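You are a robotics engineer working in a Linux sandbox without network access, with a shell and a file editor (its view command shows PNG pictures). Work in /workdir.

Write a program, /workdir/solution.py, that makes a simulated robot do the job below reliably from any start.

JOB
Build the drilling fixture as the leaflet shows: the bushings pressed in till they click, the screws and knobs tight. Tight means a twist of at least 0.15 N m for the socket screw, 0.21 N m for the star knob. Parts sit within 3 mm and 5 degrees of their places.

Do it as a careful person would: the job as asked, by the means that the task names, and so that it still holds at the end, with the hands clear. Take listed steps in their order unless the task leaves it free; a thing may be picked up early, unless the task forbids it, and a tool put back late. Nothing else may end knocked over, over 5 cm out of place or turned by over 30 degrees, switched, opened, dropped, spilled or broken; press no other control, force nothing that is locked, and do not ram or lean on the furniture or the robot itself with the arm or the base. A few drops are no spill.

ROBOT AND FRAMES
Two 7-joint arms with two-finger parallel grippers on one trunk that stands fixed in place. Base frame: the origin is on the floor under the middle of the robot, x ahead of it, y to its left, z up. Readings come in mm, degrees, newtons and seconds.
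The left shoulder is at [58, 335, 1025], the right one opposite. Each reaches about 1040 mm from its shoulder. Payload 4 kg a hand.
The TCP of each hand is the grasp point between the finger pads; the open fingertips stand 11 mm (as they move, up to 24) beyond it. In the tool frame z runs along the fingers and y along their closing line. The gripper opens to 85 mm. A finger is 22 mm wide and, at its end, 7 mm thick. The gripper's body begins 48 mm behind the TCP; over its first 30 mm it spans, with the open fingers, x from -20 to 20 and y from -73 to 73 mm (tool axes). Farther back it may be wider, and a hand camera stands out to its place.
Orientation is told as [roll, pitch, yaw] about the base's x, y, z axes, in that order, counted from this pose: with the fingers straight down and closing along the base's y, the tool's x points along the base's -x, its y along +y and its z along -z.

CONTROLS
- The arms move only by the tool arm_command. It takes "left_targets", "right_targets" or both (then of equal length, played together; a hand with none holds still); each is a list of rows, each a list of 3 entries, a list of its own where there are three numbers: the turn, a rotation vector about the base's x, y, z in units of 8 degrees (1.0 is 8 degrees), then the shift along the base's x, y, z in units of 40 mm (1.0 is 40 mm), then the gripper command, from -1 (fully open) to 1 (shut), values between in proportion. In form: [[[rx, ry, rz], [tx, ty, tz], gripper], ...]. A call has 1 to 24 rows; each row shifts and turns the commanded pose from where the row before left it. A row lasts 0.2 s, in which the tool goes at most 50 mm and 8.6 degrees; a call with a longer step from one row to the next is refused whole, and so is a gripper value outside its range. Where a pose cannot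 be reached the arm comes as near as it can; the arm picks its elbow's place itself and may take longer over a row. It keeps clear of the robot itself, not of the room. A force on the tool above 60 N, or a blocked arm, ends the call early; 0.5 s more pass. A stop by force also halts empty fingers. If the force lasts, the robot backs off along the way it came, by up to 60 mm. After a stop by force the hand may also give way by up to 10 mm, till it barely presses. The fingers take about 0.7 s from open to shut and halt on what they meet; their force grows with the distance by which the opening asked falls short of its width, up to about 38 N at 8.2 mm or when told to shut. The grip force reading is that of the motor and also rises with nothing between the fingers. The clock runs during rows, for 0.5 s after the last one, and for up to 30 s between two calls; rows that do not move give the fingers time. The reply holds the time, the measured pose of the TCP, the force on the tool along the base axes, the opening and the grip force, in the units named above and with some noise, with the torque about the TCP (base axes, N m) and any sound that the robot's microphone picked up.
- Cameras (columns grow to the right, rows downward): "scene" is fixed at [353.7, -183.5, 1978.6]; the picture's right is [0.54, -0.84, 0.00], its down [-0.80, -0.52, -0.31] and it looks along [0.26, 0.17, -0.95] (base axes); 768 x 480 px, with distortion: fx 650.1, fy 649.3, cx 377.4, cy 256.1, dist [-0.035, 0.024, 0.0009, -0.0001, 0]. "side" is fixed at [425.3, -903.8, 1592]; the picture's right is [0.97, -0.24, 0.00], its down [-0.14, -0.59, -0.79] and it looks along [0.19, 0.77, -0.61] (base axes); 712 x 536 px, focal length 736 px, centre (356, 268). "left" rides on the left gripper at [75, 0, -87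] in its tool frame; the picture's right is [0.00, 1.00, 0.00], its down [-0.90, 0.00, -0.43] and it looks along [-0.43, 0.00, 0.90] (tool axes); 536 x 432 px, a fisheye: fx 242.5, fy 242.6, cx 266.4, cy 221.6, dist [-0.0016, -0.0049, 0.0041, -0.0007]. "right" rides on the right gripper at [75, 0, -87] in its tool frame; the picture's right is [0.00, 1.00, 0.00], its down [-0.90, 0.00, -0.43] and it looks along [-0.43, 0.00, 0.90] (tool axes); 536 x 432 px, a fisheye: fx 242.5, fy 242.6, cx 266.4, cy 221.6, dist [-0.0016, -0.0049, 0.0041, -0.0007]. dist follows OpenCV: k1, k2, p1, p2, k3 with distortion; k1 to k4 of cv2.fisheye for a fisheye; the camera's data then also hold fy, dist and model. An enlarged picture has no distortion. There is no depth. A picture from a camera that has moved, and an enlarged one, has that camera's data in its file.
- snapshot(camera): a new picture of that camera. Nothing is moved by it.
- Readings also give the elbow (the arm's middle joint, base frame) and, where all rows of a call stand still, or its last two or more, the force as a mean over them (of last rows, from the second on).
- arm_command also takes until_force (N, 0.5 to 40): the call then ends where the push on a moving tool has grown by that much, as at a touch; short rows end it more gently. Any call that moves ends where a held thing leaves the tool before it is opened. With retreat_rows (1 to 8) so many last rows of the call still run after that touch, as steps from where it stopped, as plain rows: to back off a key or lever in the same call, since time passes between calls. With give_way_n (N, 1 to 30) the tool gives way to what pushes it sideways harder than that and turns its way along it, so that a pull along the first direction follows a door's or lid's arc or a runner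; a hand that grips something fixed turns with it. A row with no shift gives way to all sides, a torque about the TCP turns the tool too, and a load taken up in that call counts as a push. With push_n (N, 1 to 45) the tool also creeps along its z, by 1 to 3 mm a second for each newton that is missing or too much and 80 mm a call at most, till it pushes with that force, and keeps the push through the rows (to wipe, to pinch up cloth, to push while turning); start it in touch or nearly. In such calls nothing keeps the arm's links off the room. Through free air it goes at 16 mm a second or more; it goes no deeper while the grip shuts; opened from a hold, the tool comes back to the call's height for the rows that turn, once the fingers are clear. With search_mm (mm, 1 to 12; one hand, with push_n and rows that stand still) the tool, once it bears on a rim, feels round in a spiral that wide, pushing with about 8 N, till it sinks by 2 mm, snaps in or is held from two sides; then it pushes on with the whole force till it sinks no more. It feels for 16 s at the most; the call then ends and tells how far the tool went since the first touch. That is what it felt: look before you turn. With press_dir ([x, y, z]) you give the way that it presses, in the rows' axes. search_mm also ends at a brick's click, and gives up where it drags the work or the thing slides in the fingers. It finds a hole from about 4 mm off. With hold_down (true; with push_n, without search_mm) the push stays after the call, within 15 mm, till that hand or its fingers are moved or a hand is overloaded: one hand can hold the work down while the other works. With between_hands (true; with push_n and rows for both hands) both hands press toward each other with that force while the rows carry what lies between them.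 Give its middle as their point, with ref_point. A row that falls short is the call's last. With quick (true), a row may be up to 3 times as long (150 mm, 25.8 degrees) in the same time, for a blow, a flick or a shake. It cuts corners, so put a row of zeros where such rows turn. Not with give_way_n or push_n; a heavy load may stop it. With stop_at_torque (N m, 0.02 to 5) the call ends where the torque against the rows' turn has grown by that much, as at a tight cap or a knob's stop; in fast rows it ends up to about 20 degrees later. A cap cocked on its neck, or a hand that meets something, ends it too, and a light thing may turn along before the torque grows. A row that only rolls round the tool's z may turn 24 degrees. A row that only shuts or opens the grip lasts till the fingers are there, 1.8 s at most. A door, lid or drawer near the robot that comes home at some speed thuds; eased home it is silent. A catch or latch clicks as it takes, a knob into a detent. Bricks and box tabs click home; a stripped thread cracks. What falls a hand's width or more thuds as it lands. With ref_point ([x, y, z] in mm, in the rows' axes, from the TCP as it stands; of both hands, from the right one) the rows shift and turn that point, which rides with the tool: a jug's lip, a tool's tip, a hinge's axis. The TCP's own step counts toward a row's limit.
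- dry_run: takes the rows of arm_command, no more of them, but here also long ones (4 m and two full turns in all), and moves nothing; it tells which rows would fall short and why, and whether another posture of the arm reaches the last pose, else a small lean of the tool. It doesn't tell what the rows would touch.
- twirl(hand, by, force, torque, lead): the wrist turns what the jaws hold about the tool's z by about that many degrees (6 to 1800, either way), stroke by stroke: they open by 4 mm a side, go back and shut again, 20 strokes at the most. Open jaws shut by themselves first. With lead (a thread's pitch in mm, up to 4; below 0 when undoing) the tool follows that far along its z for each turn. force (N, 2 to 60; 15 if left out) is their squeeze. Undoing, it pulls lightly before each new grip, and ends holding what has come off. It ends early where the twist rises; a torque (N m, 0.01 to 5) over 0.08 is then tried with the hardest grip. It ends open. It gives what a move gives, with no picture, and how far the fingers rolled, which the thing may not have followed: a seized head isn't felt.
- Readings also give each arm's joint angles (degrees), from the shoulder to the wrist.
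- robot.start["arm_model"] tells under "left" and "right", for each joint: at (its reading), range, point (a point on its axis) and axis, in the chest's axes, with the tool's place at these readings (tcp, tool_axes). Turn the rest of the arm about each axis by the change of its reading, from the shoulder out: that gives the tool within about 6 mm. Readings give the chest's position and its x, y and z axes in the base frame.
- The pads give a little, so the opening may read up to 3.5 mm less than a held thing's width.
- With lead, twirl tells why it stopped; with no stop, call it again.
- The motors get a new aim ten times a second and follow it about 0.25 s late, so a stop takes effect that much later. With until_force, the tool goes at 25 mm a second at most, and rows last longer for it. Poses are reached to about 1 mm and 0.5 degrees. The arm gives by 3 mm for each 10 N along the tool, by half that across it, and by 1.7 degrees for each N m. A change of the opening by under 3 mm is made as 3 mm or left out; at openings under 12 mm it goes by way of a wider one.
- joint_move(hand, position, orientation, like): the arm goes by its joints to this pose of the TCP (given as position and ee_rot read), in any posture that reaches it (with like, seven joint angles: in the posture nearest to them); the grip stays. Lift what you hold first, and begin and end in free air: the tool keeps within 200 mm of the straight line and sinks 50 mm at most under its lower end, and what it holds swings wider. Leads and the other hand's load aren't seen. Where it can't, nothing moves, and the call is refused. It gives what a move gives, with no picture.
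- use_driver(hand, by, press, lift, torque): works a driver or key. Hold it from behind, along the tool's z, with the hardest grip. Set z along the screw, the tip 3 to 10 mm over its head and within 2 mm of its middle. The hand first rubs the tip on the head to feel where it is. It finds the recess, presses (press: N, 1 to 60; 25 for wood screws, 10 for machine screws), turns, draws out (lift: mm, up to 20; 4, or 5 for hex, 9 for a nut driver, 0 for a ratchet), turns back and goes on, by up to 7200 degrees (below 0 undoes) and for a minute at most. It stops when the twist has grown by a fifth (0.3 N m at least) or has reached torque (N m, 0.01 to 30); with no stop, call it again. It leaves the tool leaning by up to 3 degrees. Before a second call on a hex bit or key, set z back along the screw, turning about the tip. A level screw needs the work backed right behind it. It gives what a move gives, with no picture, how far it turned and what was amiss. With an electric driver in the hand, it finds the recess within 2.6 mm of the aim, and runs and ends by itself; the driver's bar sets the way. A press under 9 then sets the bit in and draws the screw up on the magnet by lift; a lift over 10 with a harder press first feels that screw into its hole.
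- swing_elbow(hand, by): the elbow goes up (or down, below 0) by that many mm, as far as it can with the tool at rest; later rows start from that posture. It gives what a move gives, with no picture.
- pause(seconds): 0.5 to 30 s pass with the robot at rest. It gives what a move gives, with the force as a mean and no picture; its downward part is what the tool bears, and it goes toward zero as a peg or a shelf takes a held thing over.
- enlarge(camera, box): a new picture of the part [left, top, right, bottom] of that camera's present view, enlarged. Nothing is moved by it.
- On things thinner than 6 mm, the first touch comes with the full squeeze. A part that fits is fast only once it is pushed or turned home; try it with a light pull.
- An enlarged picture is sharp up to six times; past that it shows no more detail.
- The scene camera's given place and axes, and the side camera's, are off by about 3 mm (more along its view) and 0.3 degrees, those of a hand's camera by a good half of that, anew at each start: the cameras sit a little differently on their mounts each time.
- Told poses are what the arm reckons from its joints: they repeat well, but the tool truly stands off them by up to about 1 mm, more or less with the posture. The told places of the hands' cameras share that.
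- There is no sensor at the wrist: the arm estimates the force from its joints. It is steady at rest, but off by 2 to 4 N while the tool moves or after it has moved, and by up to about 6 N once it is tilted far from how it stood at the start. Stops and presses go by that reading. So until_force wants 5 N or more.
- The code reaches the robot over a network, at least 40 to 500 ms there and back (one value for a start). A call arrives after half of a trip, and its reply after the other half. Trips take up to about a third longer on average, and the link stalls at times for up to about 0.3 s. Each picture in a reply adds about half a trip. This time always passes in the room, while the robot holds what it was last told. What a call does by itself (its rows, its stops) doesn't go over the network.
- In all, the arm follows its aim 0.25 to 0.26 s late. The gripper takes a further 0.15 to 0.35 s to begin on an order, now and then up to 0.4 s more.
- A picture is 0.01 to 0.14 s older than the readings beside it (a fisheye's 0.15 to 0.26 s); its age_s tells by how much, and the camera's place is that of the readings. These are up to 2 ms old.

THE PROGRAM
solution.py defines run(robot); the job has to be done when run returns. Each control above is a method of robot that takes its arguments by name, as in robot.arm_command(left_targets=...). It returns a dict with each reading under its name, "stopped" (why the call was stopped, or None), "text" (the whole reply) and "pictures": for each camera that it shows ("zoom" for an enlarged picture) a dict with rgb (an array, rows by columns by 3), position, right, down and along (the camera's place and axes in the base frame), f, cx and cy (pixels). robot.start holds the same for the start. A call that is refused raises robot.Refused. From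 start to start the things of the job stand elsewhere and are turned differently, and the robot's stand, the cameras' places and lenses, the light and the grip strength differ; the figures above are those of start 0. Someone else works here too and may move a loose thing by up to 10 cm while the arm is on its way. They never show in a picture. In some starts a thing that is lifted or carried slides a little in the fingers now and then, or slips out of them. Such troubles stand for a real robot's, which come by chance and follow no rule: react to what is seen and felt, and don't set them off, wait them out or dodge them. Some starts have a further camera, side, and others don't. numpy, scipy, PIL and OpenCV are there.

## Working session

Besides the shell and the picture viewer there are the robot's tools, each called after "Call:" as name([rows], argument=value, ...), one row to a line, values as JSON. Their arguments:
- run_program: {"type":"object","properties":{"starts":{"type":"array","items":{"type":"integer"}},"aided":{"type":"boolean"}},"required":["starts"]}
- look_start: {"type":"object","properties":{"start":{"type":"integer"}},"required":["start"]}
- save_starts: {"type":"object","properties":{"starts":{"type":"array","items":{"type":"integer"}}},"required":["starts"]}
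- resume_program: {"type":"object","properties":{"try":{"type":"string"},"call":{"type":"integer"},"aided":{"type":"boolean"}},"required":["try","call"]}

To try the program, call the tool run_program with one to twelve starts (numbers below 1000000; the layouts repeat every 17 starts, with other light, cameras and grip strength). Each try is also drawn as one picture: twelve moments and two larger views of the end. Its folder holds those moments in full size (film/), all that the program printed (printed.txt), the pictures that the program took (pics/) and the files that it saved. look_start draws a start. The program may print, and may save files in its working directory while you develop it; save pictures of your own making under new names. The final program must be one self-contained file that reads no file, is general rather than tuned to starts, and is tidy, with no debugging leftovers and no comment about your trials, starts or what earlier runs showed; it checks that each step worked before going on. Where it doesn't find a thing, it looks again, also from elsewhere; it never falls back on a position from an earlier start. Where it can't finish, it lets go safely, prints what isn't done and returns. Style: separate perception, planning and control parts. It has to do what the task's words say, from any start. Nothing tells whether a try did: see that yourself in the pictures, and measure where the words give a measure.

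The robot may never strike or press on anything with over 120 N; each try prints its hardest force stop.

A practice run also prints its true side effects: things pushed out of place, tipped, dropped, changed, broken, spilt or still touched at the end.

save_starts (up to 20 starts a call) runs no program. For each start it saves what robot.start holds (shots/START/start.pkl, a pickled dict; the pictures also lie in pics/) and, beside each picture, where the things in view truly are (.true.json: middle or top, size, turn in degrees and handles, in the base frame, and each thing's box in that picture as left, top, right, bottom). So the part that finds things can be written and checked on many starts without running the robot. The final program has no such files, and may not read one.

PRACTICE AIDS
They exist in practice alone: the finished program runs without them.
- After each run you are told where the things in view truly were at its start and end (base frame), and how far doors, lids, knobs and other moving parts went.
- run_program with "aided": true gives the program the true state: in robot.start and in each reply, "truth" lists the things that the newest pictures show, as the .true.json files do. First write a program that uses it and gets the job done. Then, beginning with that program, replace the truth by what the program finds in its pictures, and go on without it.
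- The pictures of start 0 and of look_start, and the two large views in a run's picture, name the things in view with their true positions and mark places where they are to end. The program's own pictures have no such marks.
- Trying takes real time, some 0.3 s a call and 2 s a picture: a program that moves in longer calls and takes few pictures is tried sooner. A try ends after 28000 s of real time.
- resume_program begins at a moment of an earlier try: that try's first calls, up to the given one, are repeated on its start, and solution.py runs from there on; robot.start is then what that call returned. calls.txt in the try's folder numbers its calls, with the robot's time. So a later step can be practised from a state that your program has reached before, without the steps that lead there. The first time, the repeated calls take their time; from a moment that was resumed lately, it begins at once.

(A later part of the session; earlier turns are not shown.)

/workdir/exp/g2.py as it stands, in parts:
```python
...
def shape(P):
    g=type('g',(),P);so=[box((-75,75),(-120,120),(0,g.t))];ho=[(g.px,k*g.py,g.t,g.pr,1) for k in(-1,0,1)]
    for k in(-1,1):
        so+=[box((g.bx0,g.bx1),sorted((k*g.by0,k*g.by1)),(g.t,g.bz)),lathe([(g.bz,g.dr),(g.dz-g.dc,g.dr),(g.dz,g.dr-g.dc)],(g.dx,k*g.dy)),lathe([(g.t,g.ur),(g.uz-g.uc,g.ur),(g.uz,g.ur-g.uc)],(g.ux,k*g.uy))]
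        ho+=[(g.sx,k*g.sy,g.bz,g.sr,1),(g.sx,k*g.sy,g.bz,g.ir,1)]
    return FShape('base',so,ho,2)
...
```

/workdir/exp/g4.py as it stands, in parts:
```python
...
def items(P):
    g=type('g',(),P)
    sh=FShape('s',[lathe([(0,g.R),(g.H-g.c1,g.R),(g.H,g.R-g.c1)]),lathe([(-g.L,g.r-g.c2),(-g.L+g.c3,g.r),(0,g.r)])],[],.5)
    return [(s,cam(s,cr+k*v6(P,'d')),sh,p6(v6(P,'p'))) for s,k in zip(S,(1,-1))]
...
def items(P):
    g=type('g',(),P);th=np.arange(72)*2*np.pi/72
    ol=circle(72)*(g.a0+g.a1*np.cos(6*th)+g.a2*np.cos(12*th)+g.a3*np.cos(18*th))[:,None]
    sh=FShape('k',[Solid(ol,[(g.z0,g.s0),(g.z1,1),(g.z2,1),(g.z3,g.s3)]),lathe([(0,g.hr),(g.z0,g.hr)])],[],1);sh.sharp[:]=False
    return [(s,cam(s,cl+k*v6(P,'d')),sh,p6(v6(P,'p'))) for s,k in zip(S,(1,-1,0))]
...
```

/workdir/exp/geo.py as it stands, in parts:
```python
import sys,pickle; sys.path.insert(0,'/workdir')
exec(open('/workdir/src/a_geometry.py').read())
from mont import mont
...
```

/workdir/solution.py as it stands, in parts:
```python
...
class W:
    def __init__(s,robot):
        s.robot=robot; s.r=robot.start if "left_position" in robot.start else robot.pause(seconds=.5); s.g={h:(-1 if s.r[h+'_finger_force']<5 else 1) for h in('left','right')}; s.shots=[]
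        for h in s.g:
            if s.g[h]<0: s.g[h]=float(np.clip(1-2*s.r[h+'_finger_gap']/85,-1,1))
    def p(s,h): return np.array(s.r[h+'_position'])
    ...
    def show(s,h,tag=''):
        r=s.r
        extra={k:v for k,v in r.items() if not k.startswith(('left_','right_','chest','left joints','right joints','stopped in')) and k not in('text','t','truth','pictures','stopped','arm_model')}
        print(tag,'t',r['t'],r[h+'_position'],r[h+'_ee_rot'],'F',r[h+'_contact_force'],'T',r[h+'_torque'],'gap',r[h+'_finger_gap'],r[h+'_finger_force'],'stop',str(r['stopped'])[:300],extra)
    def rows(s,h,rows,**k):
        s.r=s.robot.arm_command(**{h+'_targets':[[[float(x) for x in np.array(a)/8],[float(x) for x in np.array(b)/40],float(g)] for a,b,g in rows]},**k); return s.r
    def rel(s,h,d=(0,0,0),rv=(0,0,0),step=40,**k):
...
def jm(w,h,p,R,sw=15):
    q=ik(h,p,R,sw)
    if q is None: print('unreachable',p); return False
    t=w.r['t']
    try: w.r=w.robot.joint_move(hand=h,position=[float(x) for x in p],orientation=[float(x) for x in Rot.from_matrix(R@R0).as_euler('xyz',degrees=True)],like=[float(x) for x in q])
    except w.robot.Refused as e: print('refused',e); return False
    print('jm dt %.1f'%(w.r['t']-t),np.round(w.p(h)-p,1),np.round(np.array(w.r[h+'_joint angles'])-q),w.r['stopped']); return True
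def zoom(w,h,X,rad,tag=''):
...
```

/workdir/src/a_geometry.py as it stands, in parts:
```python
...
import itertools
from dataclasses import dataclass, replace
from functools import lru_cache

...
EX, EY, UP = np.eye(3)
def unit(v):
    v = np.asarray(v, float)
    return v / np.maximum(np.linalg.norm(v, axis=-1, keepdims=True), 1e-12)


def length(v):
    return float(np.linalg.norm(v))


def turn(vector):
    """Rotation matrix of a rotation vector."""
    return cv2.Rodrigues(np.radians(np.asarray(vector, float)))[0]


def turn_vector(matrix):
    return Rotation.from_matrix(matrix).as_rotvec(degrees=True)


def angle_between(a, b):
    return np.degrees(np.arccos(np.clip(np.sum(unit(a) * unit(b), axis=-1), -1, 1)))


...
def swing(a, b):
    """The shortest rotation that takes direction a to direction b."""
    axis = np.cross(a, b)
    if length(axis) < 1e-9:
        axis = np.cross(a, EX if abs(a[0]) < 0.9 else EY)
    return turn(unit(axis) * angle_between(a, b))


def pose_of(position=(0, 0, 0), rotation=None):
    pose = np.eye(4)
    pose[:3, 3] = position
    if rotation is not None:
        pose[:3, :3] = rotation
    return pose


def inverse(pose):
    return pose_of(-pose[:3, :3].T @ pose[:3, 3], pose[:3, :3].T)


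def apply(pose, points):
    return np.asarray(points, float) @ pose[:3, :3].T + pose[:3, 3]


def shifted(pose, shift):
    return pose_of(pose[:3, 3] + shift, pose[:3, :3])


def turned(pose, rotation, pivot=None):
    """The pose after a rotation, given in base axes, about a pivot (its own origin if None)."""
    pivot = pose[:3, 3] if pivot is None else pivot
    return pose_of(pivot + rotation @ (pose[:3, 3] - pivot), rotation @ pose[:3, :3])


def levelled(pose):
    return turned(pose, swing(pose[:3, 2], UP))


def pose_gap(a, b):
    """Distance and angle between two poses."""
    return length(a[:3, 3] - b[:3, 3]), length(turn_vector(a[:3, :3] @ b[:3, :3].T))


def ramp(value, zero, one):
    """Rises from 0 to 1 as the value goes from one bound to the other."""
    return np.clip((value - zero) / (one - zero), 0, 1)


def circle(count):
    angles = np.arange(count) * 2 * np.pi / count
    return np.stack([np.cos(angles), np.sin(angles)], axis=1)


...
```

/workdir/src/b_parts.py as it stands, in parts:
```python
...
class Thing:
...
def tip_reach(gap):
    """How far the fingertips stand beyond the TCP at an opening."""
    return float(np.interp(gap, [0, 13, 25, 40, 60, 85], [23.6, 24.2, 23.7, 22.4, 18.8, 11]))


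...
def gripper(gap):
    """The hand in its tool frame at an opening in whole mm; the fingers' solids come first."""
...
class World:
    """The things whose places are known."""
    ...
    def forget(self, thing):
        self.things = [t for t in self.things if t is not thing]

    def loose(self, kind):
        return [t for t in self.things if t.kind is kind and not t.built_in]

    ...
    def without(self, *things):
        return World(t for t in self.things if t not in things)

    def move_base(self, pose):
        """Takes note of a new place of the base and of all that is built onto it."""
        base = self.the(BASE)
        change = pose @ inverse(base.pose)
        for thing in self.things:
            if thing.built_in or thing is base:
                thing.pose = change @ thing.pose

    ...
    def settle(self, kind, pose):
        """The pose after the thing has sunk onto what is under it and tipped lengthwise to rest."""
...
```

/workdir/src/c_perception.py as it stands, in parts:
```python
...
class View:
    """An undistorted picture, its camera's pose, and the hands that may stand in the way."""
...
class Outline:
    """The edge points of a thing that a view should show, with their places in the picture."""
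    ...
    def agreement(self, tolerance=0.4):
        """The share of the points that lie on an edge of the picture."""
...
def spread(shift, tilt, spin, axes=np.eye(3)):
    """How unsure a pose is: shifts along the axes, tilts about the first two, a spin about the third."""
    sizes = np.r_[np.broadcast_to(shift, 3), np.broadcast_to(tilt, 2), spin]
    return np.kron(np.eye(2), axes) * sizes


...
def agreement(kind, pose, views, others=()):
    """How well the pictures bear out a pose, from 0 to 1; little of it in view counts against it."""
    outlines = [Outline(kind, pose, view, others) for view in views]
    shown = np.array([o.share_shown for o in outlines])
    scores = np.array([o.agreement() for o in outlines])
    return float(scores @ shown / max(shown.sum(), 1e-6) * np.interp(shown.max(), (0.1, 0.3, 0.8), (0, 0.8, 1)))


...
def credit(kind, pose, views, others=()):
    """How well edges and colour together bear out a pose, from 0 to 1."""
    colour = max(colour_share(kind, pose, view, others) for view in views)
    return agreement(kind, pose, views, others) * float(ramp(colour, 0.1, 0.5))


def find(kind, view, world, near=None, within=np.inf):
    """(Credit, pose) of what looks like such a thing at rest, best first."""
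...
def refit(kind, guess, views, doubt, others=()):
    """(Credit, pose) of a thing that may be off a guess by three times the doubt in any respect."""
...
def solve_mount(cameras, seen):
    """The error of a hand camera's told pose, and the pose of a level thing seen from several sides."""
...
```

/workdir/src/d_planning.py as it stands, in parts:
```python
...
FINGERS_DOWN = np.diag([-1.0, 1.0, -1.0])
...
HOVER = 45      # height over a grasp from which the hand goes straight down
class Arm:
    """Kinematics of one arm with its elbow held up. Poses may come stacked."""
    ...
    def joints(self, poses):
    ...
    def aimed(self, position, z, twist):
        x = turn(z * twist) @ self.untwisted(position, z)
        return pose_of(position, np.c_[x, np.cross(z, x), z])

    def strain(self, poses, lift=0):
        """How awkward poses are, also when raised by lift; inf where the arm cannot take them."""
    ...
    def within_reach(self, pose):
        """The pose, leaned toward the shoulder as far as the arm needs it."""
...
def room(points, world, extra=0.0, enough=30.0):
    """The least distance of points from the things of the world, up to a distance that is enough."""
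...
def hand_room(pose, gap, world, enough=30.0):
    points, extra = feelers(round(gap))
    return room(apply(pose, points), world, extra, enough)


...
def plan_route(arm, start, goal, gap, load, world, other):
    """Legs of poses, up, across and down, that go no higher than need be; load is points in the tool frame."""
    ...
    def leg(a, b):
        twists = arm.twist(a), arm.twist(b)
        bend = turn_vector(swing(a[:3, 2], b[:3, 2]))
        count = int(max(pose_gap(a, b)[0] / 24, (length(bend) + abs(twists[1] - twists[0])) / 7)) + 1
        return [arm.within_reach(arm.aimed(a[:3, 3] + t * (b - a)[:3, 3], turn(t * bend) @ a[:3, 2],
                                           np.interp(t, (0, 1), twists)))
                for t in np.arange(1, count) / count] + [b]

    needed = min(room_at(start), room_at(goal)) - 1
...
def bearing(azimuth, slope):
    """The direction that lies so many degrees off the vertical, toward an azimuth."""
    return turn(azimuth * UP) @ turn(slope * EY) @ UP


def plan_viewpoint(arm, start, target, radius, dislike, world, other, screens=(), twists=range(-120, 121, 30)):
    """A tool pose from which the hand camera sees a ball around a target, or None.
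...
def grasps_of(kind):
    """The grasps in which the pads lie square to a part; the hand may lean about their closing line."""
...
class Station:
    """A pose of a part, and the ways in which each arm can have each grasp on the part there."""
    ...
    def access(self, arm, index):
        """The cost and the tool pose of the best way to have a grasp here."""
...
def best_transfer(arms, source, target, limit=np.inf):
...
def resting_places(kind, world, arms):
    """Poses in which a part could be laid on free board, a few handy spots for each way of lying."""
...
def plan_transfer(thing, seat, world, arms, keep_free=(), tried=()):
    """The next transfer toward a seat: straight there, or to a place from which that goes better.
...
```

```bash
cd /workdir; cat > src/e_control.py <<'E'
# ======================================================================================
# Control: the hands and the cameras
# ======================================================================================


class Setback(Exception):
    """A step did not come out as it should."""


class Rig:
    """The robot's controls, its latest readings and the count of clicks that it has heard."""

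    def __init__(self, robot):
        self.robot, self.readings, self.clicks = robot, robot.start, 0
        self.hands = [Hand(self, Arm(name, robot.start["chest position"])) for name in ("left", "right")]
        self.arms = [hand.arm for hand in self.hands]
        self.overhead = Camera(self, "scene")

    def do(self, control, **arguments):
        try:
            reply = getattr(self.robot, control)(**arguments)
        except self.robot.Refused as refusal:
            raise Setback(f"{control} was refused: {refusal}") from None
        if "left_position" in reply:
            self.readings = reply
        self.clicks += any(sound in str(reply.get("heard")) for sound in ("snap", "click"))
        return reply

    def hand_of(self, arm):
        return self.hands[self.arms.index(arm)]


class Camera:
    def __init__(self, rig, name, hand=None):
        self.rig, self.name, self.hand = rig, name, hand
        self.lens = rig.robot.start["pictures"][name]
        self.size = np.array(self.lens["rgb"].shape[1::-1])
        self.mount = self.told_pose(self.lens) if hand is None else inverse(hand.pose) @ self.told_pose(self.lens)
        self.error = np.eye(4)

    @staticmethod
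    def told_pose(picture):
        axes = np.c_[picture["right"], picture["down"], picture["along"]]
        return pose_of(picture["position"], Rotation.from_matrix(axes).as_matrix())

    @property
    def pose(self):
        return (self.mount if self.hand is None else self.hand.pose @ self.mount) @ self.error

    def frame(self, centre, radius):
        """The part of the camera's whole picture that holds a ball."""
        local = apply(inverse(self.pose), centre)
        rim = local + np.c_[circle(12) * radius, np.zeros(12)] @ swing(UP, unit(local)).T
        off_axis = np.radians(np.minimum(angle_between(rim, UP), 85))
        pixels = unit(rim[:, :2]) * self.lens["f"] * (np.tan(off_axis) if self.hand is None else off_axis)[:, None]
        pixels += self.lens["cx"], self.lens["cy"]
        middle, half = (pixels.max(axis=0) + pixels.min(axis=0)) / 2, np.clip(np.ptp(pixels, axis=0) / 2, 40, None)
        return np.clip([middle - half, middle + half], 0, self.size)

    def look(self, centre, radius):
        frame = self.frame(centre, radius)
        if np.ptp(frame, axis=0).min() < 30:
            raise Setback(f"the {self.name} camera cannot see that place")
        picture = self.rig.do("enlarge", camera=self.name, box=frame.ravel().tolist())["pictures"]["zoom"]
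        hands = [Thing(gripper(round(max(hand.gap, 0))), hand.pose) for hand in self.rig.hands]
        return View(picture, self.told_pose(picture) @ self.error, centre, hands)

    def look_at(self, thing, margin=14):
        return self.look(thing.middle, thing.kind.shape.radius + margin)


class Hand:
    def __init__(self, rig, arm):
        self.rig, self.arm, self.name = rig, arm, arm.name
        self.opening = min(self.gap, 85)
        self.load = self.grasp = None
        self.camera = Camera(rig, arm.name, self)

    def reading(self, name):
        return np.array(self.rig.readings[f"{self.name}_{name}"], float)

    @property
    def pose(self):
        attitude = Rotation.from_euler("xyz", self.reading("ee_rot"), degrees=True)
        return pose_of(self.reading("position"), attitude.as_matrix() @ FINGERS_DOWN)

    @property
    def gap(self):
        return float(self.reading("finger_gap"))

    @property
    def partner(self):
        return next(hand for hand in self.rig.hands if hand is not self)

    @property
    def skeleton(self):
        return self.arm.skeleton(self.pose)

    def rows(self, poses):
        squeeze = 1 - 2 * float(self.opening) / 85
        return {f"{self.name}_targets": [
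            [(turn_vector(b[:3, :3] @ a[:3, :3].T) / 8).tolist(), ((b - a)[:3, 3] / 40).tolist(), squeeze]
            for a, b in zip([self.pose] + poses, poses)]}

    def follow(self, poses, **options):
        """Moves through poses, one a row, and tells why the move was cut short, if it was."""
        stopped = None
        while poses and not stopped:
            poses = line(self.pose, poses[0], 45, 8.5) + poses[1:]
            stopped = self.rig.do("arm_command", **self.rows(poses[:24]), **options)["stopped"]
            poses = poses[24:]
            if self.load is not None:
                self.load.pose = self.pose @ inverse(self.grasp.tool)
                if not self.holds_something():
                    raise Setback(f"the {self.load.kind.name} is not between the fingers")
        return stopped

    def holds_something(self):
        return self.opening == 0 and self.gap > 5

    def glide(self, goal, pace=20):
        stopped = self.follow(line(self.pose, goal, pace))
        if stopped:
            raise Setback(f"the {self.name} hand was stopped: {stopped}")

    def rise(self, height=HOVER):
        """Goes straight up, slowly at first."""
        start, low = self.pose, shifted(self.pose, min(height, 16) * UP)
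        stopped = self.follow(line(start, low, 4) + line(low, self.arm.within_reach(shifted(start, height * UP)), 12))
        if stopped:
            raise Setback(f"the {self.name} hand was stopped: {stopped}")

    def creep(self, goal, pace=2.0, force=8):
        """Moves slowly, stops at a touch, and tells whether the way was free."""
        return not self.follow(line(self.pose, goal, pace), until_force=force)

    def trim(self, goal, point, tolerance=0.35):
        """Goes to a pose nearby, again and again until a point that rides with the tool is on its mark."""
        local = apply(inverse(goal), point)
        for attempt in range(10):
            miss = (apply(self.pose, local) - point) * (1, 1, 0.6)
            if np.linalg.norm(miss, axis=-1).max() < tolerance * (1 + attempt / 12):
                return
            self.glide(goal, 8)

    def set_opening(self, opening):
        self.opening = float(np.clip(opening, 0, 85))
        if opening > 0:
            self.load = self.grasp = None
        self.follow([self.pose])

    def travel(self, goal, world):
        """Goes to a pose by a free route."""
        if max(pose_gap(self.pose, goal)) < 2:
            return
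        load = [] if self.load is None else apply(inverse(self.grasp.tool), self.load.kind.shape.points[::3])
        legs = plan_route(self.arm, self.pose, goal, max(self.gap, 0), load, world.without(self.load),
                          self.partner.skeleton)
        if legs is None:
            raise Setback(f"the {self.name} hand has no free way")
        path = [pose for leg in legs for pose in leg + leg[-1:]][:-1]
        if self.falls_short(path):
            self.mend_posture()
            if self.falls_short(path):
                raise Setback(f"the {self.name} arm cannot follow its route")
        stopped = self.follow(path)
        if stopped or max(pose_gap(self.pose, goal)) > 6:
            raise Setback(f"the {self.name} hand did not arrive: {stopped}")

    def falls_short(self, path):
        marks = path[::-1][::len(path) // 24 + 1][::-1]
        return any("fall short" in key for key in self.rig.do("dry_run", **self.rows(marks)))

    def mend_posture(self):
        """Brings the elbow back up while the tool stays where it is."""
        self.rig.do("joint_move", hand=self.name, position=self.reading("position").tolist(),
                    orientation=self.reading("ee_rot").tolist(), like=self.arm.joints(self.pose).tolist())

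    def retire(self, world):
        self.travel(self.arm.rest, world)
        if np.abs(self.reading("joint angles") - self.arm.joints(self.pose))[[1, 3, 4, 5, 6]].max() > 20:
            self.mend_posture()

    def go_to_see(self, target, radius, dislike, world, screens=(), **options):
        pose = plan_viewpoint(self.arm, self.pose, target, radius, dislike, world, self.partner.skeleton,
                              screens, **options)
        if pose is None:
            raise Setback(f"the {self.name} hand finds no place to look from")
        self.travel(pose, world)


E
cat > src/f_lookout.py <<'E'
# ======================================================================================
# The job: keeping track of things, and building the fixture
# ======================================================================================


def near_to(wanted, weight=0.05):
    return lambda direction: weight * angle_between(direction, wanted)


class Lookout:
    """Points the cameras and keeps the world up to date."""

    def __init__(self, rig, world):
        self.rig, self.world = rig, world
        self.mirages = []

    def nearest_hand(self, point):
        return min(self.rig.hands, key=lambda hand: length(hand.arm.shoulder - point))

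    def clear_view(self):
        for hand in self.rig.hands:
            hand.retire(self.world)

    def get_bearings(self):
        """Finds the base, the board and the leaflet, and corrects all cameras on the base."""
        ahead = np.mean([arm.shoulder for arm in self.rig.arms], axis=0) + (650, 0, -275)
        self.world.add(BENCH, pose_of(ahead + 150 * UP))
        self.clear_view()
        base, overview = self.find_base(ahead)
        self.world.things = [Thing(BENCH, shifted(base.pose, -9 * UP))]
        for kind, within in ((BOARD, 160), (LEAFLET, 600)):
            sightings = find(kind, overview, World(self.world.things[:1]), base.middle, within)
            if sightings and sightings[0][0] > 0.45:
                self.world.add(kind, levelled(sightings[0][1]))
            elif kind is BOARD:
                raise Setback("the parts board is nowhere to be seen")
        self.world.things.append(base)
        seen = [self.calibrate(hand) for hand in self.rig.hands]
        correction = shifted(seen[0], (seen[1] - seen[0])[:3, 3] / 2) @ inverse(base.pose)
        overhead = self.rig.overhead
        overview.camera = correction @ overview.camera
        overhead.error = inverse(overhead.mount) @ overview.camera
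        base.pose = correction @ base.pose
        for thing, depth in zip(self.world.things[1:-1], (0, 9)):
            guess = correction @ thing.pose
            sight = guess[:3, 3] - overview.eye
            guess = shifted(guess, sight * (base.pose[2, 3] - depth - guess[2, 3]) / sight[2])
            thing.pose = fit(thing.kind, guess, [overhead.look_at(thing)], spread((6, 6, 0), 0, 2), 12, [base])
        self.world.the(BENCH).pose = shifted(self.world.the(BOARD).pose, -9 * UP)

    def find_base(self, ahead):
        overhead = self.rig.overhead
        for height in (0, 45, -45, 90, -90):
            overview = overhead.look(ahead, 900)
            bench = World([Thing(BENCH, pose_of(ahead + height * UP))])
            sightings = find(BASE, overview, bench, ahead, 420)
            if sightings:
                view = overhead.look_at(Thing(BASE, sightings[0][1]))
                poses = [fit(BASE, turned(levelled(sightings[0][1]), turn(flip * UP)), [view],
                             spread((8, 8, 25), 0, 2), 8) for flip in (0, 180)]
                pose = max(poses, key=lambda p: agreement(BASE, p, [view]))
                if agreement(BASE, pose, [view]) > LIKELY:
                    return Thing(BASE, pose), overview
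        raise Setback("the fixture's base is nowhere to be seen")

    def calibrate(self, hand):
        """Corrects a hand's camera from views of the base, and tells where that camera has the base."""
        base = self.world.the(BASE)
        toward = hand.arm.shoulder - base.middle
        azimuth = np.degrees(np.arctan2(toward[1], toward[0]))
        cameras, seen = [], []
        for aside, slope, twist in ((0, 15, -100), (75, 45, -30), (-75, 45, 30), (0, 15, 100),
                                    (40, 30, 70), (-40, 30, -70)):
            if len(seen) < 4:
                hand.go_to_see(base.middle, 110, near_to(bearing(azimuth + aside, slope)), self.world, twists=[twist])
                view = hand.camera.look_at(base)
                pose = fit(BASE, base.pose, [view], spread(8, 0.5, 1), 16)
                if agreement(BASE, pose, [view]) > 0.62:
                    cameras.append(view.camera)
                    seen.append(pose)
        if len(seen) < 3:
            raise Setback(f"the {hand.name} camera does not make out the base")
        hand.camera.error, pose = solve_mount(cameras, seen)
        hand.retire(self.world)
        return pose

    def missing(self, kind):
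        return PARTS[kind] - sum(thing.kind is kind for thing in self.world.things)

    def review(self):
        """Checks from overhead that the loose things are where they were, and seeks those that are not."""
        self.clear_view()
        self.review_base()
        for thing in [t for kind in PARTS for t in self.world.loose(kind)]:
            view, others = self.rig.overhead.look_at(thing), self.world.without(thing).things
            if Outline(thing.kind, thing.pose, view, others).share_shown > 0.5:
                pose = fit(thing.kind, thing.pose, [view], spread((2, 2, 0), 1, 2), 4, others)
                if credit(thing.kind, pose, [view], others) < 0.6:
                    self.world.forget(thing)
        wanted = [kind for kind in PARTS if self.missing(kind)]
        if wanted:
            centres = [c for c in self.tiles(220, 260) if np.ptp(self.rig.overhead.frame(c, 170), axis=0).min() > 60]
            views = [self.rig.overhead.look(centre, 170) for centre in centres]
            for kind in wanted:
                self.take_in(kind, views, self.rig.overhead)

    def review_base(self):
        base = self.world.the(BASE)
        built = [thing for thing in self.world.things if thing.built_in]
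        view = self.rig.overhead.look_at(base, 30)
        trust, pose = refit(BASE, base.pose, [view], spread((8, 8, 0), 0, 4), built)
        if trust < LIKELY:
            bench = World([Thing(BENCH, base.pose)])
            trust, pose = max(find(BASE, self.rig.overhead.look_at(base, 160), bench), default=(0, None),
                              key=lambda sighting: sighting[0])
            if trust < 0.45:
                raise Setback("the fixture's base is not where it was")
        if max(pose_gap(pose, base.pose)) > 1:
            self.world.move_base(levelled(shifted(pose, (base.pose - pose)[2, 3] * UP)))

    def tiles(self, depth, width):
        """Points spread over the bench around the board, the nearest to its middle first."""
        points = [(x, y, 0) for x in np.arange(-210 + depth / 2, 230, depth) for y in np.arange(-2, 2.1) * width]
        return apply(self.world.the(BOARD).pose, sorted(points, key=length))

    def take_in(self, kind, views, camera):
        """Adds to the world what the views show of a kind and a closer look bears out."""
        sightings = sorted((s for view in views for s in find(kind, view, self.world)), key=lambda s: -s[0])
        checked, confirmed = [], []
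        for trust, pose in sightings:
            middle = apply(pose, kind.shape.middle)
            enough = sum(t > 0.7 for t, _ in confirmed) >= self.missing(kind)
            if trust < 0.35 or enough or len(checked) == self.missing(kind) + 3:
                break
            if all(length((middle - other)[:2]) > min(kind.shape.radius, 25) for other in checked):
                checked.append(middle)
                closer = find(kind, camera.look_at(Thing(kind, pose), 20), self.world, middle, 35)
                confirmed += closer[:1]
        for trust, pose in sorted(confirmed, key=lambda s: -s[0]):
            thing = Thing(kind, pose)
            doubted = sum(m.kind is kind and length(m.middle - thing.middle) < 10 for m in self.mirages)
            parts = World(t for t in self.world.things if t.kind.small or t.kind is kind)
            if (self.missing(kind) and trust > LIKELY + 0.1 * doubted
                    and room(apply(pose, kind.shape.points), parts) > -2):
                self.world.things.append(thing)

    def search(self, kind):
        """Looks over the bench with the hands' cameras until one such part has turned up."""
        for side, centre in itertools.product((70, -70), self.tiles(220, 210)):
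            hand = self.nearest_hand(centre)
            hand.partner.retire(self.world)
            with suppress(Setback):
                hand.go_to_see(centre, 110, near_to(bearing(180 + side, 20)), self.world)
                self.take_in(kind, [hand.camera.look(centre, 170)], hand.camera)
            if self.world.loose(kind):
                return
        raise Setback(f"no {kind.name} is to be seen")

    def measure(self, thing, hand):
        """Takes the pose of a loose part from two sides with the camera of the hand that is to fetch it."""
        kind, others = thing.kind, self.world.without(thing)
        views = []
        for _ in range(2):
            def dislike(direction):
                apart = sum(abs(angle_between(direction, v.eye - thing.middle) - 45) for v in views)
                return (apart + 0.5 * abs(angle_between(direction, UP) - 25)) / 15
            hand.go_to_see(thing.middle, kind.shape.radius, dislike, self.world, others.things)
            views.append(hand.camera.look_at(thing, 28))
        doubt = spread(3, 6, 6) if kind.small else spread(3, 2, 2)
        starts = [thing.pose] + [pose for _, pose in find(kind, views[0], others, thing.middle, 30)[:2]]
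        poses = [fit(kind, start, views, doubt, 5 if kind.small else 8, others.things) for start in starts]
        best = max(poses, key=lambda pose: credit(kind, pose, views, others.things))
        trust, pose = refit(kind, best, views, doubt, others.things)
        if trust < LIKELY:
            self.world.forget(thing)
            self.mirages.append(thing)
            raise Setback(f"the {kind.name} is not where it was seen")
        thing.pose = self.rested(kind, pose, others)
        if kind.small:
            board = self.world.the(BOARD)
            board.pose = fit(BOARD, board.pose, views, spread((0.3, 0.3, 0), 0, 0), 2, self.world.without(board).things)

    @staticmethod
    def rested(kind, pose, world):
        """A measured pose, put right by the surface under it if it fairly agrees with that."""
        rest = world.settle(kind, levelled(pose) if angle_between(pose[:3, 2], UP) < 2.5 else pose)
        moves = np.linalg.norm(apply(rest, kind.shape.corners) - apply(pose, kind.shape.corners), axis=1)
        return rest if moves.max() < 2 else pose

    def base_seen_by(self, hand):
        """The base's pose as a hand's camera has it from where that hand stands."""
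        base = self.world.the(BASE)
        others = self.world.without(base).things
        view = hand.camera.look_at(base, 0)
        pose = fit(BASE, base.pose, [view], spread((2, 2, 1), 0.15, 0.7), 7, others)
        if agreement(BASE, pose, [view], others) < 0.5:
            raise Setback("the fixture's base is not where it was")
        return pose

    def post_watcher(self, hand, point):
        """Puts the other hand where it sees a point from a second side, and tells where it has the base."""
        own = unit(hand.camera.pose[:3, 3] - point)

        def dislike(direction):
            return 3 * (direction @ own) ** 2 + abs(angle_between(direction, UP) - 58) / 25

        screens = [t for t in self.world.things if t is not hand.load] + [Thing(gripper(round(hand.gap)), hand.pose)]
        hand.partner.go_to_see(point, 59 if hand.load.kind.small else 130, dislike, self.world, screens)
        return self.base_seen_by(hand.partner)

    @staticmethod
    def pair_of_views(thing, hand, agreed):
        """Views of a thing from both hands; agreed takes the partner's reckoning over into the hand's."""
        views = [hand.camera.look_at(thing), hand.partner.camera.look_at(thing)]
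        views[1].camera = agreed @ views[1].camera
        return views

    def seated(self, seat, thing, views, base):
        """The pose over its seat of a part that the views show in that seat, or None."""
        doubt = spread((0.5, 0.5, 3), 1, 12) if seat.kind.small else spread((0.5, 0.5, 2), 1, 0.3)
        trust, pose = refit(seat.kind, thing.pose, views, doubt, self.world.without(thing).things)
        over = inverse(seat.pose(base)) @ pose
        in_place = length(over[:2, 3]) < 2 and angle_between(over[:3, 2], UP) < 5 and over[2, 3] < seat.entry - 2
        return over if trust > 0.5 and in_place else None


E
cat > src/g_job.py <<'E'
class Job:
    def __init__(self, robot):
        self.rig, self.world = Rig(robot), World()
        self.lookout = Lookout(self.rig, self.world)
        self.parts = {}
        self.finished = set()
        self.base_home = None

    @property
    def base(self):
        return self.world.the(BASE).pose

    def build(self):
        self.lookout.get_bearings()
        self.mount(BRIDGE_SEAT)
        for seat in SCREW_SEATS:
            self.mount(seat)
        self.persist(self.draw_base_near, 5)
        for seat in SCREW_SEATS:
            self.persist(partial(self.tighten, seat))
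        for seat in BUSHING_SEATS:
            self.mount(seat)
            self.persist(partial(self.press, seat))
        self.mount(FENCE_SEAT)
        for seat in KNOB_SEATS:
            self.mount(seat)
            self.persist(partial(self.tighten, seat))
        self.mount(PIN_SEAT)
        self.persist(partial(self.press, PIN_SEAT))

    def persist(self, step, attempts=3):
        """Repeats a step until it tells that it is done; the last of so many setbacks is passed on."""
        for _ in range(attempts + 6):
            try:
                if step():
                    return
            except Setback as setback:
                print(f"Setback: {setback}.")
                attempts -= 1
                self.let_go()
                if attempts == 0:
                    raise
        raise Setback("a step leads nowhere")

    def let_go(self):
        """Lays down what the hands hold and takes them off the work."""
        for hand in self.rig.hands:
            thing = hand.load
            if thing is not None and hand.holds_something():
                with suppress(Setback):
                    hand.partner.retire(self.world)
                    self.lay_down(hand, plan_put_aside(hand.arm, thing, hand.grasp, self.world))
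            self.world.forget(thing)
            hand.load = None
            with suppress(Setback):
                if hand.opening == 0:
                    hand.set_opening(hand.gap + 12)
                if hand_room(hand.pose, hand.gap, self.world) < 25:
                    hand.rise()

    def mount(self, seat):
        tried = []
        self.persist(partial(self.advance, seat, tried), 7)

    def advance(self, seat, tried):
        """Takes a part to its seat or, failing that, to a better place; tells whether it is seated."""
        self.lookout.review()
        if not self.world.loose(seat.kind):
            self.lookout.search(seat.kind)
        goal = seat.pose(self.base, seat.release)
        thing = max(self.world.loose(seat.kind), key=lambda t: t.middle @ self.base[:3, 1] * seat.place[1])
        hand, transfer = self.fetch(thing, goal, tried)
        if transfer.fitting:
            self.insert(hand, seat, transfer.put)
        else:
            self.lay_down(hand, transfer.put)
        return transfer.fitting

    def fetch(self, thing, goal, tried, keep_free=()):
        """Measures a part, plans its next transfer and picks it up."""
        arm = plan_transfer(thing, goal, self.world, self.rig.arms, keep_free, tried).arm
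        self.lookout.clear_view()
        self.lookout.measure(thing, self.rig.hand_of(arm) if arm else self.lookout.nearest_hand(thing.middle))
        transfer = plan_transfer(thing, goal, self.world, self.rig.arms, keep_free, tried)
        if transfer.arm is None:
            raise Setback(f"the fingers cannot get at the {thing.kind.name}")
        hand, grasp = self.rig.hand_of(transfer.arm), transfer.grasp
        tried.append(transfer.pick)
        hand.partner.retire(self.world)
        hand.set_opening(grasp.opening)
        hand.travel(shifted(transfer.pick, HOVER * UP), self.world)
        thing.pose = self.lookout.confirm(thing, hand) @ transfer.pick @ inverse(grasp.tool)
        self.take_hold(hand, thing.pose @ grasp.tool, apply(thing.pose, thing.kind.shape.corners)[:, 2].max())
        if not 0.5 * grasp.width < hand.gap < grasp.opening - 1:
            raise Setback(f"the fingers missed the {thing.kind.name}")
        hand.load, hand.grasp = thing, replace(grasp, tool=inverse(thing.pose) @ hand.pose)
        hand.rise()
        return hand, transfer

    @staticmethod
    def reach_down(hand, tool, top):
        """Lowers the open fingers past the top of a thing to a pose."""
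        tips = apply(tool, [(x, 0, tip_reach(hand.gap)) for x in (-11, 11)])
        above = shifted(tool, np.clip(top + 3 - tips[:, 2].min(), 0, HOVER) * UP)
        if hand.creep(above, 5):
            hand.trim(above, apply(above, 20 * UP))
            hand.creep(tool)
        if pose_gap(hand.pose, tool)[0] > 2.5:
            raise Setback("the fingers met something on their way down")

    def take_hold(self, hand, tool, top):
        self.reach_down(hand, tool, top)
        hand.set_opening(0)

    def lay_down(self, hand, tool):
        if tool is None:
            raise Setback("there is no room to lay a part down")
        thing = hand.load
        hand.travel(shifted(tool, HOVER * UP), self.world)
        if hand.creep(shifted(tool, 15 * UP), 5):
            hand.creep(shifted(tool, -1.2 * UP))
        hand.set_opening(hand.gap + 9)
        thing.pose = self.world.without(thing).settle(thing.kind, thing.pose)
        hand.rise()

    def insert(self, hand, seat, tool):
        """Brings the held part over its seat, lines it up under the eyes of both hands and lets it in."""
        thing, lookout = hand.load, self.lookout
        hand.travel(shifted(tool, (seat.entry + 18 - seat.release) * UP), self.world)
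        watched_base = lookout.post_watcher(hand, seat.pose(self.base, seat.entry)[:3, 3])
        base = lookout.base_seen_by(hand)
        agreed = base @ inverse(watched_base)
        self.line_up(hand, seat, base, agreed)
        hand.creep(shifted(hand.pose, (seat.pose(base, seat.release) - thing.pose)[2, 3] * UP), 1.5)
        height = (thing.pose - seat.pose(base))[2, 3]
        if height > max(seat.release + 2, seat.entry - 5 if seat.kind.small else 0):
            hand.rise(seat.entry + 8 - height)
            raise Setback(f"the {seat.name} does not go in")
        hand.set_opening(hand.gap + 9)
        hand.rise(30)
        thing.pose = shifted(thing.pose, (min(seat.rest, height) - height) * UP)
        over = lookout.seated(seat, thing, lookout.pair_of_views(thing, hand, agreed), base)
        if over is None:
            self.world.forget(thing)
            raise Setback(f"the {seat.name} is not in its seat")
        thing.pose, thing.built_in = seat.pose(self.base) @ over, True
        self.parts[seat] = thing
        if seat.rest == 0:
            self.finished.add(seat)

    def line_up(self, hand, seat, base, agreed):
        """Moves the held part until both cameras show it just over its seat."""
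        thing = hand.load
        ends = np.outer((1, -1), EY * (0 if seat.kind.small else 90)) + thing.kind.shape.corners[:, 2].min() * UP
        for _ in range(5):
            self.lookout.measure_load(hand, agreed)
            wanted = upright_like(thing.pose, seat.pose(base, seat.entry + 4), seat.kind)
            miss = apply(thing.pose, ends) - apply(wanted, ends)
            if np.linalg.norm(miss * (1, 1, 0.4), axis=1).max() < 0.65 and pose_gap(thing.pose, wanted)[1] < 1.5:
                return
            tool = wanted @ hand.grasp.tool
            lowest = shifted(tool, (seat.release - seat.entry - 4) * UP)
            if np.isinf(hand.arm.strain(tool)) or hand_room(lowest, hand.gap, self.world.without(thing)) < -1:
                raise Setback(f"the {seat.name} sits badly in the fingers")
            hand.glide(shifted(tool, max(miss[:, 2].min() - 3, 0) * UP), 8)
            hand.trim(tool, apply(wanted, ends))
        raise Setback(f"the {seat.name} does not keep still in the fingers")

    def draw_base_near(self):
        """Slides the base to where the upright hands reach all of it, after clearing the way."""
        self.lookout.review()
        if self.base_home is None:
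            self.base_home = self.base
        return self.slide_base(plan_work_place(self.world, self.rig.arms), 8)

    def put_base_back(self):
        self.lookout.review()
        return self.slide_base(self.base_home, 5)

    def slide_base(self, goal, tolerance):
        """Moves a part out of the base's way or else the base by its bridge; tells whether it was there."""
        if max(pose_gap(self.base, goal)) < tolerance:
            return True
        swept = [Thing(BASE, pose) for pose in line(self.base, goal, 50)]
        for thing in [t for kind in PARTS for t in self.world.loose(kind)]:
            if room(apply(thing.pose, thing.kind.shape.points), World(swept)) < 8:
                hand, transfer = self.fetch(thing, None, [], swept)
                self.lay_down(hand, transfer.put)
                return False
        bridge = self.parts[BRIDGE_SEAT]
        transfer = plan_slide(bridge, goal @ inverse(self.base), self.world, self.rig.arms)
        if transfer.arm is None:
            raise Setback("the fingers cannot get at the bridge")
        hand = self.rig.hand_of(transfer.arm)
        hand.set_opening(transfer.grasp.opening)
        hand.travel(shifted(transfer.pick, HOVER * UP), self.world)
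        self.take_hold(hand, transfer.pick, bridge.pose[2, 3] + 26)
        start = hand.pose
        hand.creep(transfer.put, 5, 22)
        self.world.move_base(levelled(hand.pose @ inverse(start) @ self.base))
        hand.set_opening(transfer.grasp.opening + 4)
        hand.rise()
        return False

    def hover_over(self, seat, opening):
        """Brings a hand upright over a seated part; gives the hand and the part's pose as it sees it."""
        thing = self.parts[seat]
        arm = min(self.rig.arms, key=lambda a: length(a.shoulder - thing.middle))
        hand = self.rig.hand_of(arm)
        hand.partner.retire(self.world)
        hand.set_opening(opening)
        hand.travel(arm.aimed(seat.pose(self.base, seat.kind.shape.corners[:, 2].max() + 58)[:3, 3], -UP, 0), self.world)
        base = self.lookout.base_seen_by(hand)
        over = self.lookout.seated(seat, thing, [hand.camera.look_at(thing)], base)
        if over is None:
            raise Setback(f"the {seat.name} is not in its seat")
        thing.pose = seat.pose(self.base) @ over
        return hand, seat.pose(base) @ over, over[2, 3]

    def press(self, seat):
        """Presses a bushing till it clicks, or the pin till it is down; tells whether it is home."""
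        hand, pose, height = self.hover_over(seat, 0)
        if height < 0.8 and (seat in self.finished or seat.kind is PIN):
            self.finished.add(seat)
            return True
        top = apply(pose, seat.kind.shape.corners[:, 2].max() * UP)
        touching = hand.arm.aimed(top + tip_reach(0) * UP, -UP, 0)
        hand.glide(shifted(touching, 5 * UP), 10)
        clicks = self.rig.clicks
        hand.creep(shifted(touching, -(height + 5) * UP), 1.5)
        for force in (25, 45, 45):
            if self.rig.clicks == clicks:
                hand.follow([hand.pose] * 10, push_n=force)
        for _ in range(4):
            if self.rig.clicks == clicks and hand.reading("contact_force")[2] < 53:
                hand.follow([shifted(hand.pose, -1.2 * UP)] * 3)
        hand.rise()
        if self.rig.clicks > clicks:
            self.finished.add(seat)
        elif seat.kind is not PIN:
            raise Setback(f"the {seat.name} has not clicked")
        return False

    def tighten(self, seat):
        """Turns a screw or a knob down its thread with the fingers."""
        width, depth = (31.1, 11) if seat.kind is KNOB else (13, 6.3)
        hand, pose, height = self.hover_over(seat, width + 10)
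        top = apply(pose, seat.kind.shape.corners[:, 2].max() * UP)
        tools = [pose_of(top + (tip_reach(width) - depth) * UP, turn(spin * UP) @ levelled(pose)[:3, :3] @ FINGERS_DOWN)
                 for spin in range(0, 360, 60)]
        tool = min(tools, key=lambda one: abs(hand.arm.twist(one)))
        hand.glide(shifted(tool, 25 * UP))
        self.reach_down(hand, tool, top[2])
        for _ in range(5):
            reply = self.rig.do("twirl", hand=hand.name, by=1200, force=30, lead=1.25, torque=0.3)
            if reply["stopped"]:
                break
        self.twist_held(hand, width)
        hand.rise()
        hand, pose, height = self.hover_over(seat, width + 10)
        if height > 1:
            raise Setback(f"the {seat.name} has not gone down")
        self.finished.add(seat)
        return True

    def twist_held(self, hand, width):
        for k in range(2):
            hand.set_opening(0)
            t0 = hand.reading("torque")[2]
            start = hand.pose
            hand.follow([turned(start, turn(-a * UP)) for a in np.arange(1, 13) * 0.5], stop_at_torque=0.3)
            hand.follow([hand.pose] * 3)
            t1 = hand.reading("torque")[2]
            hand.set_opening(width + 10)
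            hand.follow([hand.pose] * 3)
            t2 = hand.reading("torque")[2]
            print("twist", t0, t1, t2, pose_gap(start, hand.pose))

    def finish(self):
        if self.base_home is not None:
            try:
                self.persist(self.put_base_back)
            except Setback:
                print("Not done: the base is not back in its place.")
        with suppress(Setback):
            self.lookout.clear_view()
        undone = [seat.name for seat in SEATS if seat not in self.finished]
        print(f"Not done: {', '.join(undone)}." if undone else "The drilling fixture is built.")


def run(robot):
    job = Job(robot)
    try:
        job.build()
    except Setback as setback:
        print(f"Giving up: {setback}.")
        job.let_go()
    job.finish()
E
python3 - <<'E'
s=open('/workdir/src/a_geometry.py').read()
s=s.replace('''def ramp(value''','''def line(start, goal, pace, swing_pace=6.0):
    """Evenly spaced poses on the straight way to a goal, without the start."""
    distance, angle = pose_gap(start, goal)
    count = int(max(distance / pace, angle / swing_pace)) + 1
    vector = turn_vector(goal[:3, :3] @ start[:3, :3].T)
    return [shifted(turned(start, turn(t * vector)), t * (goal - start)[:3, 3])
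            for t in np.arange(1, count + 1) / count]


def ramp(value''').replace("from dataclasses","from contextlib import suppress\nfrom dataclasses").replace("import lru_cache","import lru_cache, partial")
open('/workdir/src/a_geometry.py','w').write(s)
s=open('/workdir/src/d_planning.py').read()
s=s.replace('''        return [arm.within_reach(arm.aimed(a[:3, 3] + t * (b - a)[:3, 3], turn(t * bend) @ a[:3, 2],
                                           np.interp(t, (0, 1), twists)))
                for t in np.arange(1, count) / count] + [b]
''','''        poses = [arm.within_reach(arm.aimed(a[:3, 3] + t * (b - a)[:3, 3], turn(t * bend) @ a[:3, 2],
                                            np.interp(t, (0, 1), twists)))
                 for t in np.arange(1, count) / count]
        return [pose for p, q in zip([a] + poses, poses + [b]) for pose in line(p, q, 45, 8.3)]
''')
s+='''def plan_put_aside(arm, thing, grasp, world):
    """The tool pose at which a held part can be laid on free board, or None."""
    world = world.without(thing)
    for drop in (2, 7, 14):
        stations = [Station(thing.kind, shifted(pose, drop * UP), [grasp], world)
                    for pose in resting_places(thing.kind, world, [arm])]
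        cost, tool = min((s.access(arm, 0) for s in stations), key=lambda way: way[0], default=(np.inf, None))
        if np.isfinite(cost):
            return tool
    return None


def upright_like(pose, seat, kind):
    """The pose in a seat that takes the least turning of a part."""
    if kind.small:
        return pose_of(seat[:3, 3], swing(pose[:3, 2], seat[:3, 2]) @ pose[:3, :3])
    likes = [seat @ pose_of(rotation=turn(spin * UP)) for spin in range(0, 360, kind.symmetry)]
    return min(likes, key=lambda like: pose_gap(like, pose)[1])


def plan_work_place(world, arms):
    """The nearest pose of the base at which an upright hand reaches every seat with ease."""
    base, board = world.the(BASE).pose, World([world.the(BOARD)])
    plate = BASE.shape.points[BASE.shape.owner == 0] * (1, 1, 0) + 5 * UP

    def cost(shift):
        pose = shifted(base, shift)
        span = max(min(length((seat.pose(pose)[:3, 3] - arm.shoulder)[:2]) for arm in arms) for seat in SEATS)
        return length(shift) + abs(shift[1]) + 10 * max(span - 692, 0) + 300 * (4 - room(apply(pose, plate), board, 0, 4))

    return shifted(base, min(((x, y, 0) for x in range(0, -200, -5) for y in range(-30, 31, 10)), key=cost))


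def plan_slide(bridge, change, world, arms):
    """The grasp on the mounted bridge by which the base is moved."""
    grasps, around = grasps_of(BRIDGE), world.without(bridge)
    return best_transfer(arms, Station(BRIDGE, bridge.pose, grasps, around),
                         Station(BRIDGE, change @ bridge.pose, grasps, World([world.the(BOARD)])))


'''
open('/workdir/src/d_planning.py','w').write(s)
s=open('/workdir/src/f_lookout.py').read()
s=s.replace('''    def base_seen_by(self, hand):''','''    def confirm(self, thing, hand):
        """A last look from over a grasp; gives the small change that puts the part's pose right."""
        others = self.world.without(thing).things
        view = hand.camera.look_at(thing)
        pose = fit(thing.kind, thing.pose, [view], spread((1, 1, 0), 0, 0.5), 3, others)
        hidden = Outline(thing.kind, pose, view, others).share_shown < 0.35
        if not hidden and credit(thing.kind, pose, [view], others) < 0.45:
            self.world.forget(thing)
            raise Setback(f"the {thing.kind.name} is no longer where it was")
        return np.eye(4) if hidden else pose @ inverse(thing.pose)

    def measure_load(self, hand, agreed):
        """Finds out how a part sits in the fingers, between which it may have slid or swung."""
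        thing, axes = hand.load, hand.pose[:3, :3]
        doubt = spread((3, 0.7, 3), (1, 10), 1, axes) if thing.kind.small else spread((4, 0.7, 3), (1, 3), 0.5, axes)
        trust, pose = refit(thing.kind, thing.pose, self.pair_of_views(thing, hand, agreed), doubt,
                            self.world.without(thing).things)
        if trust < 0.45:
            raise Setback(f"the {thing.kind.name} cannot be made out in the fingers")
        thing.pose, hand.grasp = pose, replace(hand.grasp, tool=inverse(pose) @ hand.pose)

    def base_seen_by(self, hand):''')
open('/workdir/src/f_lookout.py','w').write(s)
E
cat > exp/dev_tail.py <<'E'


# ---- development wrapper (not part of the final program) ----
import builtins, pickle, time, traceback
np.set_printoptions(precision=2, suppress=True, linewidth=200)
_LOG = open('log.txt', 'w'); _REC = []; _ST = {'n': 0, 't': 0, 'depth': 0, 'truth': {}}
def log(*a): builtins.print('[%d %.0fs]' % (_ST['n'], _ST['t']), *a, file=_LOG, flush=True)
def print(*a): log('PRINT', *a); builtins.print('[%d]' % _ST['n'], str(' '.join(map(str, a)))[:160])
def _p(p): return '%s t%.1f y%.1f' % (p[:3, 3].round(1), angle_between(p[:3, 2], UP), np.degrees(np.arctan2(p[1, 0], p[0, 0])))
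_do = Rig.do
def _do2(self, control, **a):
    _ST['n'] += 1
    try: r = _do(self, control, **a)
    except Setback as e: log('  REFUSED', e); raise
    _ST['t'] = r.get('t', _ST['t'])
    h = a.get('hand') or ('left' if 'left_targets' in a else 'right')
    ex = {k: str(v)[:200] for k, v in r.items() if not k.startswith(('left_', 'right_', 'chest', 'left joints', 'right joints', 'stopped in')) and k not in ('text', 't', 'truth', 'pictures', 'stopped', 'arm_model')}
    if control == 'enlarge': _ST['truth'] = r.get('truth')
    elif control == 'dry_run':
        if any('fall short' in k for k in r): log('  DRY', ex)
    else:
        o = {k: v for k, v in a.items() if 'targets' not in k and k not in ('hand', 'position', 'orientation', 'like')}
        log('   .', control[:5], h[0], len(a.get(h + '_targets', [])), o or '', r[h + '_position'], r[h + '_ee_rot'], 'F', r[h + '_contact_force'], 'T', r[h + '_torque'], 'g', r[h + '_finger_gap'], 'q', np.round(r[h + '_joint angles']).astype(int), ('STOP ' + str(r['stopped'])[:90]) if r['stopped'] else '', ex or '')
    return r
Rig.do = _do2
_vi = View.__init__
def _vi2(self, picture, camera, focus, hands=()):
    _vi(self, picture, camera, focus, hands); self.n, self.focus, self.truth = _ST['n'], focus, _ST['truth']
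    self.meta = {k: picture[k] for k in ('f', 'cx', 'cy')}
View.__init__ = _vi2
def _enc(x):
    if isinstance(x, View): return ('view', x.n, x.meta, x.camera.copy(), x.focus, _enc(x.hands), x.truth)
    if isinstance(x, Kind): return ('kind', x.name, round(2 * x.shape.solids[0].bounds[0][1]))
    if isinstance(x, Thing): return ('thing', _enc(x.kind), x.pose.copy(), x.built_in)
    if isinstance(x, World): return ('world', _enc(x.things))
    if isinstance(x, Arm): return ('arm', x.name)
    if isinstance(x, Transfer): return None
    if isinstance(x, (list, tuple)): return [_enc(e) for e in x]
    return x
def _wrap(name, show):
    f = globals()[name]
    def g(*a):
        e = _enc(a) if _ST['depth'] == 0 else None
        _ST['depth'] += 1; t = time.process_time()
        try: r = f(*a)
        finally: _ST['depth'] -= 1
        if _ST['depth'] == 0:
            _REC.append((name, _ST['n'], e, _enc(r))); s = show(a, r)
            if s: log('  #%d' % (len(_REC) - 1), name, s, '(%.1fs)' % (time.process_time() - t))
        return r
    globals()[name] = g
def _d(k, a, b): return 'd%s a%.1f' % (apply(b, k.shape.middle) - apply(a, k.shape.middle), pose_gap(a, b)[1])
_wrap('fit', lambda a, r: a[0].name + ' ' + _p(r) + ' ' + _d(a[0], a[1], r))
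_wrap('refit', lambda a, r: '%s %.2f %s %s' % (a[0].name, r[0], _p(r[1]), _d(a[0], a[1], r[1])))
_wrap('credit', lambda a, r: '%s %.2f' % (a[0].name, r))
_wrap('agreement', lambda a, r: '%s %.2f' % (a[0].name, r))
_wrap('find', lambda a, r: '%s %s %s' % (a[0].name, np.array([s for s, _ in r[:3]]), _p(r[0][1])) if r and r[0][0] > .35 else '')
_wrap('plan_transfer', lambda a, r: 'NONE' if r.arm is None else '%s %s c%.1f fit=%d exact=%d w%.1f/%.1f pick %s put %s' % (a[0].kind.name, r.arm.name, r.cost, r.fitting, r.grasp.exact, r.grasp.width, r.grasp.opening, _p(r.pick), _p(r.put)))
_wrap('plan_route', lambda a, r: 'NONE' if r is None else '')
_wrap('solve_mount', lambda a, r: '%s %s base %s' % (r[0][:3, 3], turn_vector(r[0][:3, :3]), _p(r[1])))
def _trace(cls, *names):
    for name in names:
        def g(self, *a, f=getattr(cls, name), name=name):
            log('>>', name, *[getattr(x, 'name', None) or x.kind.name for x in a if isinstance(x, (Seat, Thing, Hand, Kind))])
            r = f(self, *a)
            if name == 'seated': log('  SEATED', a[0].name, None if r is None else _p(r))
            return r
        setattr(cls, name, g)
_trace(Job, 'advance', 'fetch', 'lay_down', 'insert', 'slide_base', 'press', 'tighten', 'let_go')
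_trace(Lookout, 'calibrate', 'review', 'search', 'measure', 'confirm', 'measure_load', 'seated')
_run = run
def run(robot):
    t = time.time()
    try: _run(robot)
    except Exception: print('CRASH'); log(traceback.format_exc()); builtins.print(traceback.format_exc()[-700:])
    pickle.dump(_REC, open('rec.pkl', 'wb')); print('real %.0f cpu %.0f sim %.0f' % (time.time() - t, time.process_time(), _ST['t']))
E
cat > build.sh <<'E'
#!/bin/bash
# ./build.sh -> final; ./build.sh dev [extra files] -> with the logging wrapper
cd /workdir; cat src/[a-z]_*.py > solution.py
if [ "$1" = dev ]; then shift; cat exp/dev_tail.py "$@" >> solution.py; fi
python3 -m py_compile solution.py && wc -l solution.py; python3 -m pyflakes solution.py 2>/dev/null
E
chmod +x build.sh; cat > exp/part1.py <<'E'
def _b(self):
    self.lookout.get_bearings(); self.mount(BRIDGE_SEAT); self.mount(SCREW_SEATS[0])
Job.build = _b
_pe = Job.persist
Job.persist = lambda self, step, attempts=3: _pe(self, step, 1)
E
bash build.sh dev exp/part1.py; python3 -c "
import pickle;s=pickle.load(open('shots/0/start.pkl','rb'));print(list(s.keys()))"
```

```text
2046 solution.py
['stopped', 'text', 't', 'left_position', 'left_ee_rot', 'left_contact_force', 'left_torque', 'left_finger_gap', 'left_finger_force', 'left_joint angles', 'left_elbow', 'right_position', 'right_ee_rot', 'right_contact_force', 'right_torque', 'right_finger_gap', 'right_finger_force', 'right_joint angles', 'right_elbow', 'chest position', 'chest axes', 'pictures', 'arm_model']
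```

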